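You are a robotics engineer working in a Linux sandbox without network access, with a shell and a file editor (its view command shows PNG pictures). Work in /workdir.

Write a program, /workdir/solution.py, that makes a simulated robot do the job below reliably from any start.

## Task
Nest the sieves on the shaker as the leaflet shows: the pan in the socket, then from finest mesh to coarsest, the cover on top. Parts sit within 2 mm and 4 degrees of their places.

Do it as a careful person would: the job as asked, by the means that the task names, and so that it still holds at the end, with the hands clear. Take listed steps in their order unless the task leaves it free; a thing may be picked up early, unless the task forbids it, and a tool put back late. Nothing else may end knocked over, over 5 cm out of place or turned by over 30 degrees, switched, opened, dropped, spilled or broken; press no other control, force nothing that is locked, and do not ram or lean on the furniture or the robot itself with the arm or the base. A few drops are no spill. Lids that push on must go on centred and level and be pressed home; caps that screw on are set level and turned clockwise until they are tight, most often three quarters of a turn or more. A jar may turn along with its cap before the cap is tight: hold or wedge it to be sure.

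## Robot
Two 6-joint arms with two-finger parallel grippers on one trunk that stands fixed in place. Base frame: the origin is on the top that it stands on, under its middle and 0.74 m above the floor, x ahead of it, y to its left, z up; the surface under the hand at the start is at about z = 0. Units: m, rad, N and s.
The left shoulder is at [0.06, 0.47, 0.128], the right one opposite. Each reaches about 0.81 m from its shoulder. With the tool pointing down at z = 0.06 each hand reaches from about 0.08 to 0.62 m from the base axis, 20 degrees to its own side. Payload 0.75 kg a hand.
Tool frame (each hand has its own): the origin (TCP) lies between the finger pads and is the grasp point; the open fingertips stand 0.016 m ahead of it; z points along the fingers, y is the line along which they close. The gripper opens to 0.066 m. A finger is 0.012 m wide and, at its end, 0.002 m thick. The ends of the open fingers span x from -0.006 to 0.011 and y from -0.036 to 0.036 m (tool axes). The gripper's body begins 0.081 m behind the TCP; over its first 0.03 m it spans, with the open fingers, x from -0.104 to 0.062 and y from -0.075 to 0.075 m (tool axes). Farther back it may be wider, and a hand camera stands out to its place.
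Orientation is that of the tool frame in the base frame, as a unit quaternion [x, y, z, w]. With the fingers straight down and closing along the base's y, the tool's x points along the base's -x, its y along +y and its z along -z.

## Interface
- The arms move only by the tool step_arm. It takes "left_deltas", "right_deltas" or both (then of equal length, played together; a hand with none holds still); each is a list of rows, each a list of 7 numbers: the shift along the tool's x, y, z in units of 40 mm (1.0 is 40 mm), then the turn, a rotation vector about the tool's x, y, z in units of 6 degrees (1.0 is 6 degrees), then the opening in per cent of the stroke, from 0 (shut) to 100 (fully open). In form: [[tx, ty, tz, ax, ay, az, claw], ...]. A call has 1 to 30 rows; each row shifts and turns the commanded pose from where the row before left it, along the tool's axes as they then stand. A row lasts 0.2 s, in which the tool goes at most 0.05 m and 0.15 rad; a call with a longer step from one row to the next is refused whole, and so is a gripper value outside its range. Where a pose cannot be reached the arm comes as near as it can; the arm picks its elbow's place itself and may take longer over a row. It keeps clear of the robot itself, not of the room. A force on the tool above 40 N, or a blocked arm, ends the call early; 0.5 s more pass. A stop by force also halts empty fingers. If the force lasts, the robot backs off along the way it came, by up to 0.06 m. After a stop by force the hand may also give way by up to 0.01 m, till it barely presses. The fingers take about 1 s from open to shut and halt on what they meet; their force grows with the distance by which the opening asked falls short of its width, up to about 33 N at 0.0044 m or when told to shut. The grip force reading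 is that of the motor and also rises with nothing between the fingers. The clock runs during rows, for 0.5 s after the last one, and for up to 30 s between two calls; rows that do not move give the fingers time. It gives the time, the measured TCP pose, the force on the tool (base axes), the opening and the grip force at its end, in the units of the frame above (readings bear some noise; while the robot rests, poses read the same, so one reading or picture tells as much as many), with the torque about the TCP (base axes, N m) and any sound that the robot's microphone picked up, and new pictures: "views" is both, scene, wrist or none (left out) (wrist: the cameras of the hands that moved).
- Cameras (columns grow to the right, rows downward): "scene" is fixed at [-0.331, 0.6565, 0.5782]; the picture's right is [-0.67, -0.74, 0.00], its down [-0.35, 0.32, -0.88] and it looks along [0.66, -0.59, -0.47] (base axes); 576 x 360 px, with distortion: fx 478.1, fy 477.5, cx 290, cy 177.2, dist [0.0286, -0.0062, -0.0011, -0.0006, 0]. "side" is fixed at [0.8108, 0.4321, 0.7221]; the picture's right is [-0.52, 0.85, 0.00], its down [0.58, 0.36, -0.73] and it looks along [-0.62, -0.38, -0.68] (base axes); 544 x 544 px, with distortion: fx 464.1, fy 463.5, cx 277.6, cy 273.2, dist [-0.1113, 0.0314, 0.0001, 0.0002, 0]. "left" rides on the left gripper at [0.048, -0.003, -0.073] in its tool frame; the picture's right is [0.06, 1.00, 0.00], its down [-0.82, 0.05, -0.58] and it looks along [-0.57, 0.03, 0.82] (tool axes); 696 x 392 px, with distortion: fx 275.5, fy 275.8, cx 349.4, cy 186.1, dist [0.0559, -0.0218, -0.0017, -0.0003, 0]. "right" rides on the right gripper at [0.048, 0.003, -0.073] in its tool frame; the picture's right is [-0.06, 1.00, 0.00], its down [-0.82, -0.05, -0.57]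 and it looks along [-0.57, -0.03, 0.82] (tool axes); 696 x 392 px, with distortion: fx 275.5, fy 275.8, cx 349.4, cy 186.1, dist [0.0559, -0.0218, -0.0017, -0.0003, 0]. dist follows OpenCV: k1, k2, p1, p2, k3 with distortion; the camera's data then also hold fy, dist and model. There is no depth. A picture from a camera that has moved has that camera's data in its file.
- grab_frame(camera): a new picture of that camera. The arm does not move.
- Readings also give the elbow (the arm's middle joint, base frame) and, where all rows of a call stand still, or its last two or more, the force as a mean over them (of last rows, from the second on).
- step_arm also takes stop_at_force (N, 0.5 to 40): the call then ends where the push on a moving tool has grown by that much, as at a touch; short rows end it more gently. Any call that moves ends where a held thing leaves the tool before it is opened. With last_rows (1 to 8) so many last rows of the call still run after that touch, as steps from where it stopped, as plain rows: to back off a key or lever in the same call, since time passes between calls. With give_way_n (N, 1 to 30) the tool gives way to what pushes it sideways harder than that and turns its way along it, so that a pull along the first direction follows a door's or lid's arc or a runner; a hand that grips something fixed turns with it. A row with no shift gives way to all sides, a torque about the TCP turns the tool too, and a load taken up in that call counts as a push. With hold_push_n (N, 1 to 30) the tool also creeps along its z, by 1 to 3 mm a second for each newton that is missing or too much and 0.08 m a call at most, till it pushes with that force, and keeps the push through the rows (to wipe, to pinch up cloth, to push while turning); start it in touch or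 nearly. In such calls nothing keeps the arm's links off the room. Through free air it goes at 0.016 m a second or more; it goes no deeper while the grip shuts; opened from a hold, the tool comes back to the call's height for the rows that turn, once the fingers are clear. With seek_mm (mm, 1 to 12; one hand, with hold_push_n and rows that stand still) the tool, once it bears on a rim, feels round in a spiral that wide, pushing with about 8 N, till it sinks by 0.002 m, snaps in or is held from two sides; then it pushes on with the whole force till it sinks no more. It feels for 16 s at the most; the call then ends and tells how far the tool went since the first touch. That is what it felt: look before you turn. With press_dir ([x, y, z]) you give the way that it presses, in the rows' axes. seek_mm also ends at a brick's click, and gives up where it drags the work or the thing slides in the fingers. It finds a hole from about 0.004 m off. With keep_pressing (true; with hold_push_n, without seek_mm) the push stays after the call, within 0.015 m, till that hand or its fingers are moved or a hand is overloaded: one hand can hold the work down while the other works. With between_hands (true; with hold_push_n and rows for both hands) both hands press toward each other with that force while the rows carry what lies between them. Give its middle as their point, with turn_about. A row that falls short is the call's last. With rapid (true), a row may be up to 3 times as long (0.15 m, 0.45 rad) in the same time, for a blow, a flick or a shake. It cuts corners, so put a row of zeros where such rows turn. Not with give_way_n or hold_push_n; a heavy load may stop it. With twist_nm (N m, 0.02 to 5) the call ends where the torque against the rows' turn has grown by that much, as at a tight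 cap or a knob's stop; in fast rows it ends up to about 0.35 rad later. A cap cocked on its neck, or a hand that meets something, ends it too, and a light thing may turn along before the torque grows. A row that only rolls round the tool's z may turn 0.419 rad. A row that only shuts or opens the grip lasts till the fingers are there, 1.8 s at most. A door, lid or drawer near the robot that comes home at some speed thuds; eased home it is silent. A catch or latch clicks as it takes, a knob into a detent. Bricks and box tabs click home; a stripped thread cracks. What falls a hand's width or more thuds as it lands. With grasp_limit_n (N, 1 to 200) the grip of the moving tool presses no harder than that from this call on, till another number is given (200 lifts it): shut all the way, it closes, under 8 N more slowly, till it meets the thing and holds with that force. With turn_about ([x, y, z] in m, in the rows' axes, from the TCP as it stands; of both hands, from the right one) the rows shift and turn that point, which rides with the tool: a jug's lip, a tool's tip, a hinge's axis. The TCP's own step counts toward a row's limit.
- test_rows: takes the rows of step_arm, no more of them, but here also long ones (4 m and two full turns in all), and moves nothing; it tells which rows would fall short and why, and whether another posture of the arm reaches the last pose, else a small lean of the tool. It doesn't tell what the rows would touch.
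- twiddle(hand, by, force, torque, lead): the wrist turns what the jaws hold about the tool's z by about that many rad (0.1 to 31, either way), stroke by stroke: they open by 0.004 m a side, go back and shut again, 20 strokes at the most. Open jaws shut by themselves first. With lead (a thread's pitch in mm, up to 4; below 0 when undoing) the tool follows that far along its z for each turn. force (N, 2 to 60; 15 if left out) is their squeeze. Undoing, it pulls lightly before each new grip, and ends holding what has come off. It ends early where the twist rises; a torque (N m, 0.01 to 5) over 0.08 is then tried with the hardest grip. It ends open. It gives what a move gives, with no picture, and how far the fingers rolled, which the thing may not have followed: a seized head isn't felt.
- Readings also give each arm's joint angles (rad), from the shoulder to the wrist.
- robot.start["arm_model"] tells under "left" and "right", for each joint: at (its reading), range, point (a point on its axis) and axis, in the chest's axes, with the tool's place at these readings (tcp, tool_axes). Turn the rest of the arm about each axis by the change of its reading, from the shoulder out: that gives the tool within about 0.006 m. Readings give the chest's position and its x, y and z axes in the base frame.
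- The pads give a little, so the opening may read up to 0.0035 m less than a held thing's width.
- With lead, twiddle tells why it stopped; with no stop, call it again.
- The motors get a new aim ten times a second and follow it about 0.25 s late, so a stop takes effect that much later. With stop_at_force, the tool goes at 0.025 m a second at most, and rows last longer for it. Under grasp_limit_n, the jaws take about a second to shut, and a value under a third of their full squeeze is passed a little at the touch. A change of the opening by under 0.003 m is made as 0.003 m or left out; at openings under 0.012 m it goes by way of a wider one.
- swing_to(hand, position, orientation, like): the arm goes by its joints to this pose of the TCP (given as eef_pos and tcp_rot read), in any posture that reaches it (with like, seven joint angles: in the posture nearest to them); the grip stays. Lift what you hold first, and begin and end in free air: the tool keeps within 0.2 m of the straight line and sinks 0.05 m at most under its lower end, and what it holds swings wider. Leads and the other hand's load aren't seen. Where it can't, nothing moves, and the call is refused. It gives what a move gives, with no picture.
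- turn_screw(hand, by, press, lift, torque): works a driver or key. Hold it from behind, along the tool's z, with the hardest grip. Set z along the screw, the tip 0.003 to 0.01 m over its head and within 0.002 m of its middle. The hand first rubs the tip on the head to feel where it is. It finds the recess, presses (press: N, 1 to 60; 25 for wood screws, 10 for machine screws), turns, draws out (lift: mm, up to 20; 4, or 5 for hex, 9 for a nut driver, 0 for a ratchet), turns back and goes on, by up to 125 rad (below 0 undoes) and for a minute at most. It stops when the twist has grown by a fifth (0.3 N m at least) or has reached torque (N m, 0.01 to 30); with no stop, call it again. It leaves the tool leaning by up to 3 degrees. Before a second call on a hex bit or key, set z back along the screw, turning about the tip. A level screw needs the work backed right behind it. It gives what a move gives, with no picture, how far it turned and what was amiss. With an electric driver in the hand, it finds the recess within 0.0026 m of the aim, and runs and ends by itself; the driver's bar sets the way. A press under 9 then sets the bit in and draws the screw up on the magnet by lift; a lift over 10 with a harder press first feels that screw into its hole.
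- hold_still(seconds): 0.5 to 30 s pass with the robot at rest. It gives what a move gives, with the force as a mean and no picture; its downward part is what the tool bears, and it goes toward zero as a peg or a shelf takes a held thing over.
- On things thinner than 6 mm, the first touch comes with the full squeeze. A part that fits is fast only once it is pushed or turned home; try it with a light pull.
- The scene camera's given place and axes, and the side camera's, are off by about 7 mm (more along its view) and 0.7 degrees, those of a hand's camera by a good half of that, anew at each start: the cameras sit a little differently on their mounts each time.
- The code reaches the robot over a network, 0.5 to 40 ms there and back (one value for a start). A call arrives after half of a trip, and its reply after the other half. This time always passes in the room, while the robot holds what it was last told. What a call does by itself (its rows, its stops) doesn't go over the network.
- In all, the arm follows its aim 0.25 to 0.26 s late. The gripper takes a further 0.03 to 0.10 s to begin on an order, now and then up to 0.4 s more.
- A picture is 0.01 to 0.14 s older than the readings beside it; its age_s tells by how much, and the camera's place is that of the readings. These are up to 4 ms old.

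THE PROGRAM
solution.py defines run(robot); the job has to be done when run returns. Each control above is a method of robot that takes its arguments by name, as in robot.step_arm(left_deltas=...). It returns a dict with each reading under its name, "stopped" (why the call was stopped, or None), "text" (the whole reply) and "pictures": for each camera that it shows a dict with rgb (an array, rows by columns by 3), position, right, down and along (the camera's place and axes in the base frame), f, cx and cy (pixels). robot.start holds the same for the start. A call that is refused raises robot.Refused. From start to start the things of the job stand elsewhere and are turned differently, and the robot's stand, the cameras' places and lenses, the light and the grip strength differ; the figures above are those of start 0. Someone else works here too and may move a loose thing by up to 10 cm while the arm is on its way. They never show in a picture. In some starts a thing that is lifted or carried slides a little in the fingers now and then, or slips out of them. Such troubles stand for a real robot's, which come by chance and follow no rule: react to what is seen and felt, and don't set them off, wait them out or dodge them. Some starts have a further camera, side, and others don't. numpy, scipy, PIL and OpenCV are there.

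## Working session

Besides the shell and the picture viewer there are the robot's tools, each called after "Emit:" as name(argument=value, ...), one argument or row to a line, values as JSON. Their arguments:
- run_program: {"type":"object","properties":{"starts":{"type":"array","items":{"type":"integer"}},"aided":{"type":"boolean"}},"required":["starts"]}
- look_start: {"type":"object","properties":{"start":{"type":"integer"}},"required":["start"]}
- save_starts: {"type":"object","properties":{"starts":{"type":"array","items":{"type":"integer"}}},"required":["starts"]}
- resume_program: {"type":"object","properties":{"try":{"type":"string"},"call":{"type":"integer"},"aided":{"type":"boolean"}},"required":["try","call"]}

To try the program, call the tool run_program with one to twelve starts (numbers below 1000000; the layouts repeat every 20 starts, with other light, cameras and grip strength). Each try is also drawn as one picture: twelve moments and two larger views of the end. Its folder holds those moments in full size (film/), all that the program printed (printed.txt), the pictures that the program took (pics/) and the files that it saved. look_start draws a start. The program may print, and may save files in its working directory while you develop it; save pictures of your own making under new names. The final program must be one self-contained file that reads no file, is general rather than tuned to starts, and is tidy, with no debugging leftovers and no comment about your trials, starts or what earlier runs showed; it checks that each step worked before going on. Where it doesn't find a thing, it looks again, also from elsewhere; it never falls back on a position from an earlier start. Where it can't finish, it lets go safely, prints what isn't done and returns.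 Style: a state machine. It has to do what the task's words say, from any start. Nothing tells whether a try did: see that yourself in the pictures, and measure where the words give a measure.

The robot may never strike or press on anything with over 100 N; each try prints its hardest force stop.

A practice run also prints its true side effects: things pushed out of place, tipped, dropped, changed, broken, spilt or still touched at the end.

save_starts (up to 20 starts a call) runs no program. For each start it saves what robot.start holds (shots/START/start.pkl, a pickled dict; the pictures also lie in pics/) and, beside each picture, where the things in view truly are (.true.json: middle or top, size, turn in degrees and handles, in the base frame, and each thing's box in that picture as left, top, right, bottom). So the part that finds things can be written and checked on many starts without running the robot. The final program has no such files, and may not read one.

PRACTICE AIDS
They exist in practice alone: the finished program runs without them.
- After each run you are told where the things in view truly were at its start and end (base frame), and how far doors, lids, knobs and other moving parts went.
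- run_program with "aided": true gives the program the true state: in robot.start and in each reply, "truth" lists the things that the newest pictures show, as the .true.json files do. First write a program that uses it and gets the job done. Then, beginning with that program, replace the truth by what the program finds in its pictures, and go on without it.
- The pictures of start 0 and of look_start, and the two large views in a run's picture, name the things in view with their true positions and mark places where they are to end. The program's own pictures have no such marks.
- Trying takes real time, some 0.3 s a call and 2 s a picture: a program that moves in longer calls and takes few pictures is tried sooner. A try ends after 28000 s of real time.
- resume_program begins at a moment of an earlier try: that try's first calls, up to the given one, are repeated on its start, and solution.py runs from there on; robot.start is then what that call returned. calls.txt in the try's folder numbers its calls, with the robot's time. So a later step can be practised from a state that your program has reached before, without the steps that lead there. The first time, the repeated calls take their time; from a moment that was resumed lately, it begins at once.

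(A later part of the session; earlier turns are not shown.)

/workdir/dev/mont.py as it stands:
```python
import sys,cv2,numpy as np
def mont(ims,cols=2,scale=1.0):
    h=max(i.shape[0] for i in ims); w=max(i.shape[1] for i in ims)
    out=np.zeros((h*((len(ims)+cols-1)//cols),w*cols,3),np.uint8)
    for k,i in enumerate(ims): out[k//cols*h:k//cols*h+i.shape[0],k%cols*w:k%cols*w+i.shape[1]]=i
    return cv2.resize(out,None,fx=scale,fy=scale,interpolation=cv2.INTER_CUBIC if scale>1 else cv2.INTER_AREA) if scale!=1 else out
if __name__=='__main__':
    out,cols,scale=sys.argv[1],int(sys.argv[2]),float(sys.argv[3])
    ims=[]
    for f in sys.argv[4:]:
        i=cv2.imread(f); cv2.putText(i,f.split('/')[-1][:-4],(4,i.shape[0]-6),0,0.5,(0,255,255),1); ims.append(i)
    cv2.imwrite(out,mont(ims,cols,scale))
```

Emit:
run_program(
  starts=[2,6,9,13,16,18],
  aided=true,
)

```text
start 2: the program ran to its end; ended at 117 s after 114 calls; force stops 0; side effects: none; picture: runs/007_start2/film.png
truly, at the start (base frame, m): sieve shaker middle [0.286, -0.077, 0.042], turned 5.0 degrees; receiver pan middle [0.287, -0.346, 0.026], turned -103.0 degrees; purple test sieve middle [0.436, 0.181, 0.022], turned -119.0 degrees; blue test sieve middle [0.421, -0.295, 0.026], turned -20.0 degrees; green test sieve middle [0.396, 0.272, 0.026], turned 166.0 degrees; yellow test sieve middle [0.337, -0.276, 0.026], turned 7.0 degrees; orange test sieve middle [0.434, 0.086, 0.022], turned -147.0 degrees; red test sieve middle [0.281, 0.112, 0.026], turned -96.0 degrees; black test sieve middle [0.37, -0.365, 0.026], turned -103.0 degrees; sieve cover middle [0.3, 0.274, 0.024], turned -147.0 degrees; wide sieve board middle [0.33, 0.16, 0.005], turned -90.0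 degrees; short sieve board middle [0.338, -0.312, 0.005], turned -103.0 degrees; sieve nest leaflet middle [0.609, 0.146, 0.133], turned -88.0 degrees
truly, at the end (base frame, m): sieve shaker middle [0.286, -0.077, 0.042], turned 5.0 degrees; receiver pan middle [0.287, -0.346, 0.026], turned -103.0 degrees; purple test sieve middle [0.436, 0.181, 0.022], turned -119.0 degrees; blue test sieve middle [0.421, -0.295, 0.026], turned -20.0 degrees; green test sieve middle [0.396, 0.272, 0.026], turned 166.0 degrees; yellow test sieve middle [0.337, -0.276, 0.026], turned 7.0 degrees; orange test sieve middle [0.434, 0.086, 0.022], turned -147.0 degrees; red test sieve middle [0.281, 0.112, 0.026], turned -96.0 degrees; black test sieve middle [0.37, -0.365, 0.026], turned -103.0 degrees; sieve cover middle [0.3, 0.274, 0.024], turned -147.0 degrees; short sieve board middle [0.338, -0.312, 0.005], turned -103.0 degrees; wide sieve board middle [0.33, 0.16, 0.005], turned -90.0 degrees
settle 1 [ 0.  -0.7 -8.7] [ 0.2 -0.3  0.6]
settle 7 [-1.6 -0.2 -7.1] [0.  0.6 0.9] [ 0.6 -0.2  1.9] [ 0.6 -0.2  2. ] [1.8 0.4 2.2] [ 0.7 -0.2  0.3] [ 0.3 -0.4 -0.8] [ 0.1 -0.1 -0.8]
settle 9 [-1.1 -0.7 -6.2] [-0.3 -0.4 -0.2] [-0.4 -0.5  0.4] [-0.4 -0.5  0.5] [ 0.4 -0.3  1.1] [0.2 0.4 1.3] [0.9 0.6 1.4] [1.6 0.7 1.4] [1.7 0.7 0.5] [-0.1  0.2 -1.3]
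settle 9 [-1.2 -1.5 -8.6] [ 0.1 -0.7  0.3] [ 0.2 -0.6  0.7] [0.3 0.1 1.6] [0.2 0.2 1.6] [0.8 0.6 1.8] [1.6 1.4 2.4] [0.5 1.1 0.6] [-0.1  0.  -1.2] [-0.1  0.  -1.2]
settle 9 [-1.  -0.2 -9.8] [-0.4  0.4  0.6] [-0.6  0.4  1.1] [-0.4  0.   1.8] [-0.4 -0.   1.9] [0.6 0.  2.2] [ 1.1 -1.3  2.9] [ 1.1 -1.4  0.5] [ 0.6  0.  -4. ] [ 0.3  0.7 -1.5]
settle 9 [-0.5  0.8 -7.6] [-0.5  0.7  0.4] [-0.5  0.7  0.7] [0.2 0.1 1.5] [0.3 0.  1.5] [ 1.4 -0.8  1.9] [ 2.3 -1.2  1.8] [-0.2 -0.2 -1.3] [-0.3 -0.2 -1.4] [-0.6  0.2 -1. ]
settle 9 [-0.5  2.1 -8.6] [-1.1  0.1  0.5] [-0.9 -0.3  1.1] [-0.   0.   1.4] [ 0.3 -0.4  1.7] [ 0.8 -1.1  1.9] [ 1.3 -2.1  2.4] [ 0.3 -0.7 -0.3] [ 0.3 -0.8 -0.3] [ 0.4 -0.6 -0.5]

start 6: the program ran to its end; ended at 88 s after 77 calls; force stops 0; side effects: none; picture: runs/007_start6/film.png
truly, at the start (base frame, m): sieve shaker middle [0.242, -0.041, 0.042], turned 105.0 degrees; receiver pan middle [0.211, -0.324, 0.026], turned 0.0 degrees; purple test sieve middle [0.394, 0.167, 0.017], turned -4.0 degrees; blue test sieve middle [0.323, -0.23, 0.026], turned -86.0 degrees; green test sieve middle [0.184, 0.284, 0.024], turned -135.0 degrees; yellow test sieve middle [0.181, -0.236, 0.023], turned -12.0 degrees; orange test sieve middle [0.319, 0.131, 0.026], turned -92.0 degrees; red test sieve middle [0.351, 0.3, 0.026], turned 34.0 degrees; black test sieve middle [0.329, -0.319, 0.026], turned -86.0 degrees; sieve cover middle [0.217, 0.159, 0.024], turned -104.0 degrees; wide sieve board middle [0.279, 0.221, 0.005], turned -92.0 degrees; sieve nest leaflet middle [0.556, 0.203, 0.133], turned -87.0 degrees; short sieve board middle [0.283, -0.277, 0.005], turned -86.0 degrees
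truly, at the end (base frame, m): sieve shaker middle [0.242, -0.041, 0.042], turned 105.0 degrees; receiver pan middle [0.262, -0.332, 0.026], turned 1.0 degrees; purple test sieve middle [0.394, 0.167, 0.017], turned -4.0 degrees; blue test sieve middle [0.323, -0.23, 0.026], turned -86.0 degrees; green test sieve middle [0.184, 0.284, 0.024], turned -135.0 degrees; yellow test sieve middle [0.181, -0.236, 0.023], turned -12.0 degrees; orange test sieve middle [0.319, 0.131, 0.026], turned -92.0 degrees; red test sieve middle [0.351, 0.3, 0.026], turned 34.0 degrees; black test sieve middle [0.329, -0.319, 0.026], turned -86.0 degrees; sieve cover middle [0.217, 0.159, 0.024], turned -104.0 degrees; short sieve board middle [0.283, -0.277, 0.005], turned -86.0 degrees; wide sieve board middle [0.279, 0.221, 0.005], turned -92.0 degrees; sieve nest leaflet middle [0.556, 0.203, 0.133], turned -87.0 degrees
settle 1 [-1.5  0.5 -8.8] [ 0.3  0.4 -0.1]
settle 3 [ 0.  -1.1 -5.7] [-0.1 -0.6  0.5] [ 0.  -0.4  1. ] [-0.3  0.1  0.9]
settle 1 [-1.6 -0.8 -4.9] [-0.2 -0.   0.7]
settle 1 [-0.6  0.6 -6.9] [-0.3  0.1  0. ]
settle 9 [-1.5  1.4 -2.7] [-1.2 -0.1  1.4] [-0.4 -0.9  3.1] [ 0.4 -1.8  3.6] [ 0.7 -0.7 -0.1] [ 0.2  0.9 -3.5] [ 0.   2.2 -4.2] [0.4 0.6 1.2] [0.7 0.3 1.9] [ 0.6 -0.1  2.1]
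settle 2 [-1.7  2.1 -7.4] [-0.8 -0.1  0.6] [-0.3 -0.   0.9]
settle 3 [-1.4  1.2 -6. ] [-0.1  0.6  0.6] [-0.2  0.7  0.7] [-0.1 -0.   1. ]

start 9: the program ran to its end; ended at 96 s after 86 calls; force stops 0; side effects: none; picture: runs/007_start9/film.png
truly, at the start (base frame, m): sieve shaker middle [0.284, -0.028, 0.042], turned 101.0 degrees; receiver pan middle [0.232, -0.297, 0.024], turned 161.0 degrees; purple test sieve middle [0.446, 0.231, 0.017], turned 106.0 degrees; blue test sieve middle [0.426, -0.149, 0.021], turned 56.0 degrees; green test sieve middle [0.246, 0.298, 0.026], turned 150.0 degrees; yellow test sieve middle [0.266, -0.179, 0.026], turned 2.0 degrees; orange test sieve middle [0.373, 0.122, 0.026], turned -90.0 degrees; red test sieve middle [0.342, 0.217, 0.026], turned -12.0 degrees; black test sieve middle [0.356, -0.281, 0.026], turned 86.0 degrees; sieve cover middle [0.287, 0.122, 0.024], turned -90.0 degrees; wide sieve board middle [0.33, 0.21, 0.005], turned -90.0 degrees; short sieve board middle [0.33, -0.25, 0.005], turned -90.0 degrees; sieve nest leaflet middle [0.608, 0.214, 0.133], turned -89.0 degrees
truly, at the end (base frame, m): sieve shaker middle [0.284, -0.028, 0.042], turned 101.0 degrees; receiver pan middle [0.232, -0.297, 0.024], turned 161.0 degrees; purple test sieve middle [0.446, 0.231, 0.017], turned 106.0 degrees; blue test sieve middle [0.426, -0.149, 0.021], turned 56.0 degrees; green test sieve middle [0.246, 0.298, 0.026], turned 150.0 degrees; yellow test sieve middle [0.266, -0.179, 0.026], turned 2.0 degrees; orange test sieve middle [0.373, 0.122, 0.026], turned -90.0 degrees; red test sieve middle [0.342, 0.217, 0.026], turned -12.0 degrees; black test sieve middle [0.356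, -0.281, 0.026], turned 86.0 degrees; sieve cover middle [0.287, 0.122, 0.024], turned -90.0 degrees; short sieve board middle [0.33, -0.25, 0.005], turned -90.0 degrees; wide sieve board middle [0.33, 0.21, 0.005], turned -90.0 degrees; sieve nest leaflet middle [0.608, 0.214, 0.133], turned -89.0 degrees
settle 2 [-1.1  0.2 -8.4] [-1.2  0.3 -1. ] [0.2 0.2 0.6]
settle 1 [-1.9 -2.  -5.6] [-0.1  0.   0.8]
settle 9 [ 1.1 -2.4 -8.6] [-1.1 -0.   0.7] [-0.9  0.7  1.5] [-0.8  0.7  1.7] [-0.1  0.8  1.9] [1.6 0.6 2.7] [1.7 0.4 1.9] [ 1.4 -0.1  0.7] [-0.1 -0.9 -1.4] [-0.5 -0.1 -1.3]
settle 1 [-0.7 -0.2 -8.6] [-0.4 -0.2 -0.1]
settle 9 [-2.2  0.3 -3.3] [-0.6 -0.5  1. ] [ 0.6 -0.1  1.4] [ 0.6 -0.1  1.4] [ 0.7 -0.2  1.5] [ 1.1 -1.1  2. ] [ 0.5  0.4 -2. ] [ 0.4  0.5 -2.4] [-0.4  0.9 -2.6] [-0.4  1.2 -1.5]
settle 1 [-1.2  1.6 -5.8] [ 0.1 -0.2 -0.5]
settle 5 [-2.7  0.5 -7.9] [0.7 0.2 1.1] [1.1 0.4 1.7] [1.2 0.4 2.2] [ 1.4 -0.5  2.3] [-0.  -0.5  0.4]

start 13: the program ran to its end; ended at 107 s after 103 calls; force stops 0; side effects: none; picture: runs/007_start13/film.png
truly, at the start (base frame, m): sieve shaker middle [0.279, -0.044, 0.042], turned 89.0 degrees; receiver pan middle [0.182, -0.335, 0.023], turned -56.0 degrees; purple test sieve middle [0.391, 0.153, 0.021], turned -17.0 degrees; blue test sieve middle [0.386, -0.248, 0.024], turned -130.0 degrees; green test sieve middle [0.232, 0.309, 0.026], turned -87.0 degrees; yellow test sieve middle [0.29, -0.211, 0.026], turned -14.0 degrees; orange test sieve middle [0.351, 0.323, 0.026], turned 162.0 degrees; red test sieve middle [0.27, 0.221, 0.026], turned -169.0 degrees; black test sieve middle [0.365, -0.352, 0.022], turned -105.0 degrees; sieve cover middle [0.3, 0.136, 0.024], turned 0.0 degrees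; wide sieve board middle [0.279, 0.223, 0.005], turned -87.0 degrees; sieve nest leaflet middle [0.561, 0.246, 0.133], turned -89.0 degrees; short sieve board middle [0.288, -0.256, 0.005], turned -95.0 degrees
truly, at the end (base frame, m): sieve shaker middle [0.279, -0.044, 0.042], turned 89.0 degrees; receiver pan middle [0.182, -0.335, 0.023], turned -56.0 degrees; purple test sieve middle [0.391, 0.153, 0.021], turned -17.0 degrees; blue test sieve middle [0.386, -0.248, 0.024], turned -130.0 degrees; green test sieve middle [0.232, 0.309, 0.026], turned -87.0 degrees; yellow test sieve middle [0.29, -0.211, 0.026], turned -14.0 degrees; orange test sieve middle [0.351, 0.323, 0.026], turned 162.0 degrees; red test sieve middle [0.27, 0.221, 0.026], turned -169.0 degrees; black test sieve middle [0.365, -0.352, 0.022], turned -105.0 degrees; sieve cover middle [0.3, 0.136, 0.024], turned 0.0 degrees; short sieve board middle [0.288, -0.256, 0.005], turned -95.0 degrees; wide sieve board middle [0.279, 0.223, 0.005], turned -87.0 degrees; sieve nest leaflet middle [0.561, 0.246, 0.133], turned -89.0 degrees
settle 9 [-0.5  0.  -9.6] [-0.6 -0.2 -0.3] [-0.7 -0.3  1.1] [-0.5  0.3  1.9] [ 0.8 -0.1  2.3] [1.3 1.2 2.8] [1.  0.5 0.6] [ 0.5 -0.4 -1.5] [ 0.4 -0.5 -1.7] [-0.6 -1.  -2.2]
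settle 5 [-0.9 -2.6 -5.8] [ 1.3 -0.   0.9] [0.4 0.6 1.1] [0.1 1.1 1.5] [0.6 1.7 1.4] [-0.2 -0.2 -0. ]
settle 9 [-0.6 -1.2 -6.3] [ 0.  -1.   1.3] [-0.  -0.7  1.4] [-0.2  0.8  1.3] [0.8 1.2 1.6] [2.2 1.5 1.8] [-0.2 -0.1 -1.5] [-0.1 -0.5 -1.6] [-0.7 -0.8 -1.7] [-1.5 -1.1 -1.4]
settle 8 [-0.5 -1.  -8.3] [ 0.3 -0.5  0.7] [ 0.5 -0.4  1. ] [ 0.5 -0.4  1. ] [0.3 0.6 1.2] [0.8 1.8 1.7] [0.6 1.7 0.8] [-0.3  0.2 -1.1] [ 0.1 -0.4 -0.4]
settle 2 [-0.8 -0.2  4.6] [ 0.2 -1.3  5.7] [-0.2  0.2 -0.9]
settle 9 [ 0.2  1.5 -6.9] [ 0.2  1.5 -0.1] [-0.8 -0.7  1.4] [-0.8 -0.8  1.4] [-0.2 -0.6  1.5] [ 0.4 -1.3  1.9] [ 1.3 -2.1  2.6] [ 0.6  0.5 -1.5] [ 0.4  0.7 -1.9] [-0.1  1.6 -2.4]
settle 2 [-0.5  1.2 -6.5] [0.2 0.6 0.2] [-0.   0.3  0.7]

start 16: the program ran to its end; ended at 97 s after 91 calls; force stops 0; side effects: none; picture: runs/007_start16/film.png
truly, at the start (base frame, m): sieve shaker middle [0.236, -0.05, 0.042], turned -172.0 degrees; receiver pan middle [0.101, -0.291, 0.026], turned -84.0 degrees; purple test sieve middle [0.288, 0.254, 0.021], turned 71.0 degrees; blue test sieve middle [0.278, -0.192, 0.024], turned 42.0 degrees; green test sieve middle [0.137, 0.298, 0.026], turned -90.0 degrees; yellow test sieve middle [0.137, -0.205, 0.026], turned -90.0 degrees; orange test sieve middle [0.288, 0.117, 0.021], turned -60.0 degrees; red test sieve middle [0.137, 0.21, 0.026], turned -90.0 degrees; black test sieve middle [0.264, -0.323, 0.026], turned -124.0 degrees; sieve cover middle [0.137, 0.122, 0.024], turned -90.0 degrees; sieve nest leaflet middle [0.445, 0.191, 0.133], turned -91.0 degrees; wide sieve board middle [0.18, 0.21, 0.005], turned -90.0 degrees; short sieve board middle [0.18, -0.25, 0.005], turned -90.0 degrees
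truly, at the end (base frame, m): sieve shaker middle [0.236, -0.05, 0.042], turned -172.0 degrees; receiver pan middle [0.101, -0.291, 0.026], turned -84.0 degrees; purple test sieve middle [0.288, 0.254, 0.021], turned 71.0 degrees; blue test sieve middle [0.278, -0.192, 0.024], turned 42.0 degrees; green test sieve middle [0.137, 0.298, 0.026], turned -90.0 degrees; yellow test sieve middle [0.137, -0.205, 0.026], turned -90.0 degrees; orange test sieve middle [0.288, 0.117, 0.021], turned -60.0 degrees; red test sieve middle [0.137, 0.21, 0.026], turned -90.0 degrees; black test sieve middle [0.264, -0.323, 0.026], turned -124.0 degrees; sieve cover middle [0.137, 0.122, 0.024], turned -90.0 degrees; short sieve board middle [0.18, -0.25, 0.005], turned -90.0 degrees; wide sieve board middle [0.18, 0.21, 0.005], turned -90.0 degrees; sieve nest leaflet middle [0.445, 0.191, 0.133], turned -91.0 degrees
settle 6 [-1.4 -0.8 -7.2] [-0.4  0.4 -0.3] [0.4 0.5 1.7] [0.7 0.2 1.5] [1.1 1.  2. ] [1.2 1.  1.2] [-0.3 -0.3 -0.7]
settle 3 [-1.2 -2.4 -4.1] [-0.6 -0.3  0.2] [-0.  -0.5  0.4] [0.1 0.1 0.9]
settle 9 [-0.5 -1.2 -5.2] [-0.3 -1.1 -0.1] [ 0.7 -0.5  1.1] [-0.1  0.8  1.3] [0.1 1.  1.3] [0.5 1.3 1.3] [0.7 0.9 0.4] [ 0.8 -0.1  0. ] [ 0.9 -0.4  0. ] [ 0.6 -0.3 -0.3]
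settle 1 [-0.8 -0.5 -6.7] [-0.3 -0.1  0.6]
settle 2 [ 0.8 -0.2  2.3] [ 0.9 -0.7  3.1] [-0.1 -0.  -1. ]
settle 7 [-1.1  1.6 -6.9] [-0.2 -0.5  0.8] [ 0.5 -0.2  0.9] [ 0.6 -0.4  1. ] [ 0.7 -1.   1.2] [ 0.3 -1.3  0.8] [ 0.3 -1.   0.4] [ 0.1 -0.1  0.6]
settle 6 [-0.3  1.9 -6.3] [0.  0.8 0. ] [ 0.4 -0.3  1.7] [-0.5 -0.5  1.7] [-0.2 -1.4  1.9] [ 0.8 -2.4  1.7] [ 0.2 -0.2 -1. ]

start 18: the program ran to its end; ended at 106 s after 102 calls; force stops 0; side effects: none; picture: runs/007_start18/film.png
truly, at the start (base frame, m): sieve shaker middle [0.246, -0.021, 0.042], turned -2.0 degrees; receiver pan middle [0.25, -0.357, 0.024], turned 164.0 degrees; purple test sieve middle [0.323, 0.21, 0.026], turned -90.0 degrees; blue test sieve middle [0.365, -0.188, 0.026], turned 15.0 degrees; green test sieve middle [0.317, 0.292, 0.026], turned -69.0 degrees; yellow test sieve middle [0.228, -0.206, 0.026], turned 164.0 degrees; orange test sieve middle [0.359, 0.124, 0.026], turned -68.0 degrees; red test sieve middle [0.237, 0.21, 0.026], turned -90.0 degrees; black test sieve middle [0.354, -0.283, 0.026], turned -116.0 degrees; sieve cover middle [0.244, 0.136, 0.024], turned -2.0 degrees; wide sieve board middle [0.28, 0.21, 0.005], turned -90.0 degrees; sieve nest leaflet middle [0.52, 0.206, 0.133], turned -91.0 degrees; short sieve board middle [0.285, -0.252, 0.005], turned -84.0 degrees
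truly, at the end (base frame, m): sieve shaker middle [0.246, -0.021, 0.042], turned -2.0 degrees; receiver pan middle [0.25, -0.357, 0.024], turned 164.0 degrees; purple test sieve middle [0.323, 0.21, 0.026], turned -90.0 degrees; blue test sieve middle [0.365, -0.188, 0.026], turned 15.0 degrees; green test sieve middle [0.317, 0.292, 0.026], turned -69.0 degrees; yellow test sieve middle [0.228, -0.206, 0.026], turned 164.0 degrees; orange test sieve middle [0.359, 0.124, 0.026], turned -68.0 degrees; red test sieve middle [0.237, 0.21, 0.026], turned -90.0 degrees; black test sieve middle [0.354, -0.283, 0.026], turned -116.0 degrees; sieve cover middle [0.244, 0.136, 0.024], turned -2.0 degrees; short sieve board middle [0.285, -0.252, 0.005], turned -84.0 degrees; wide sieve board middle [0.28, 0.21, 0.005], turned -90.0 degrees; sieve nest leaflet middle [0.52, 0.206, 0.133], turned -91.0 degrees
settle 4 [-1.   0.  -9.5] [-0.2  0.6  0.5] [0.1 0.6 3.1] [0.7 0.9 3.3] [0.2 0.2 0.4]
settle 3 [-0.5 -1.  -4.3] [-0.7 -1.2 -0.2] [-0.  -0.8  0.6] [-0.1 -0.1  0.8]
settle 7 [-0.7 -1.2 -6.4] [-0.6 -0.7  1.2] [-0.6 -0.7  1.5] [ 0.1 -0.2  2. ] [1.1 0.3 2.5] [2.2 1.1 3.1] [1.  0.8 0.6] [-0.3  0.  -1. ]
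settle 9 [-1.2  0.5 -6.7] [-0.7 -1.1 -0.1] [1.5 0.8 3.1] [2.  1.3 3.4] [1.4 0.8 1.3] [-0.7 -1.2 -2.3] [-1.5 -1.6 -2.9] [-1.4 -0.9 -1.3] [0.2 0.4 1.5] [0.3 0.5 1.6]
settle 9 [-0.9 -0.6 -2.6] [-1.2  0.5 -2.4] [-1.2  0.2 -0.8] [-0.3 -0.3  0.8] [ 0.5 -0.1  1.2] [ 0.5 -0.1  1.2] [ 0.5 -0.2  1.3] [ 0.8 -1.1  1.7] [ 0.8 -1.   0.1] [ 0.7 -0.6 -0.8]
settle 2 [-1.8  2.4 -7.1] [-0.5  0.  -0.8] [-0.1 -0.3  0.6]
settle 9 [-1.8  1.2 -6.4] [-0.9 -0.1  1. ] [0.4 0.6 1.3] [0.7 0.1 1.3] [ 1.  -0.7  1.7] [ 1.2 -2.1  1.9] [ 0.1 -1.3  0. ] [-0.4 -0.5 -1.4] [ 0.   0.2 -1.6] [-0.   0.7 -1.9]
```

```bash
cd /workdir; ls runs; cut -c1-260 runs/007_start2/printed.txt runs/008_start6/printed.txt | sed 's/  */ /g; s/\. / /g; s/\.]/]/g' | head -56
```

```text
002_start0
003_start0
004_start1
005_start1
006_start1
007_start13
007_start16
007_start18
007_start2
007_start6
007_start9
settle 1 [ 0 -0.7 -8.7] [ 0.2 -0.3 0.6]
settle 7 [-1.6 -0.2 -7.1] [0 0.6 0.9] [ 0.6 -0.2 1.9] [ 0.6 -0.2 2 ] [1.8 0.4 2.2] [ 0.7 -0.2 0.3] [ 0.3 -0.4 -0.8] [ 0.1 -0.1 -0.8]
settle 9 [-1.1 -0.7 -6.2] [-0.3 -0.4 -0.2] [-0.4 -0.5 0.4] [-0.4 -0.5 0.5] [ 0.4 -0.3 1.1] [0.2 0.4 1.3] [0.9 0.6 1.4] [1.6 0.7 1.4] [1.7 0.7 0.5] [-0.1 0.2 -1.3]
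settle 9 [-1.2 -1.5 -8.6] [ 0.1 -0.7 0.3] [ 0.2 -0.6 0.7] [0.3 0.1 1.6] [0.2 0.2 1.6] [0.8 0.6 1.8] [1.6 1.4 2.4] [0.5 1.1 0.6] [-0.1 0 -1.2] [-0.1 0 -1.2]
settle 9 [-1 -0.2 -9.8] [-0.4 0.4 0.6] [-0.6 0.4 1.1] [-0.4 0 1.8] [-0.4 -0 1.9] [0.6 0 2.2] [ 1.1 -1.3 2.9] [ 1.1 -1.4 0.5] [ 0.6 0 -4 ] [ 0.3 0.7 -1.5]
settle 9 [-0.5 0.8 -7.6] [-0.5 0.7 0.4] [-0.5 0.7 0.7] [0.2 0.1 1.5] [0.3 0 1.5] [ 1.4 -0.8 1.9] [ 2.3 -1.2 1.8] [-0.2 -0.2 -1.3] [-0.3 -0.2 -1.4] [-0.6 0.2 -1 ]
settle 9 [-0.5 2.1 -8.6] [-1.1 0.1 0.5] [-0.9 -0.3 1.1] [-0 0 1.4] [ 0.3 -0.4 1.7] [ 0.8 -1.1 1.9] [ 1.3 -2.1 2.4] [ 0.3 -0.7 -0.3] [ 0.3 -0.8 -0.3] [ 0.4 -0.6 -0.5]cut: runs/008_start6/printed.txt: No such file or directory
```

```bash
cd /workdir; cat > dev/show.py <<'E'
import pickle,cv2,sys,glob
sys.path.insert(0,'/workdir/dev')
from mont import mont
tags=sys.argv[1].split(','); ims=[]
for d in sys.argv[4:]:
    for l in pickle.load(open(d+'/log.pkl','rb'))[1:]:
        if l['tag'] in tags and l.get('pictures'):
            i=l['pictures'][l['hand']]['rgb'][...,::-1].copy(); cv2.putText(i,d.split('_')[-1]+' '+l['tag'],(4,386),0,0.6,(0,255,255),1); ims.append(i)
cv2.imwrite('tmp/a.png',mont(ims,int(sys.argv[2]),float(sys.argv[3])))
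E
python3 dev/show.py survey 4 0.7 runs/007*; cp tmp/a.png tmp/b.png; python3 dev/show.py pan2,black2,cover2,shaker2 3 0.9 runs/007_start{6,13,18}
```

```text
(no output)
```

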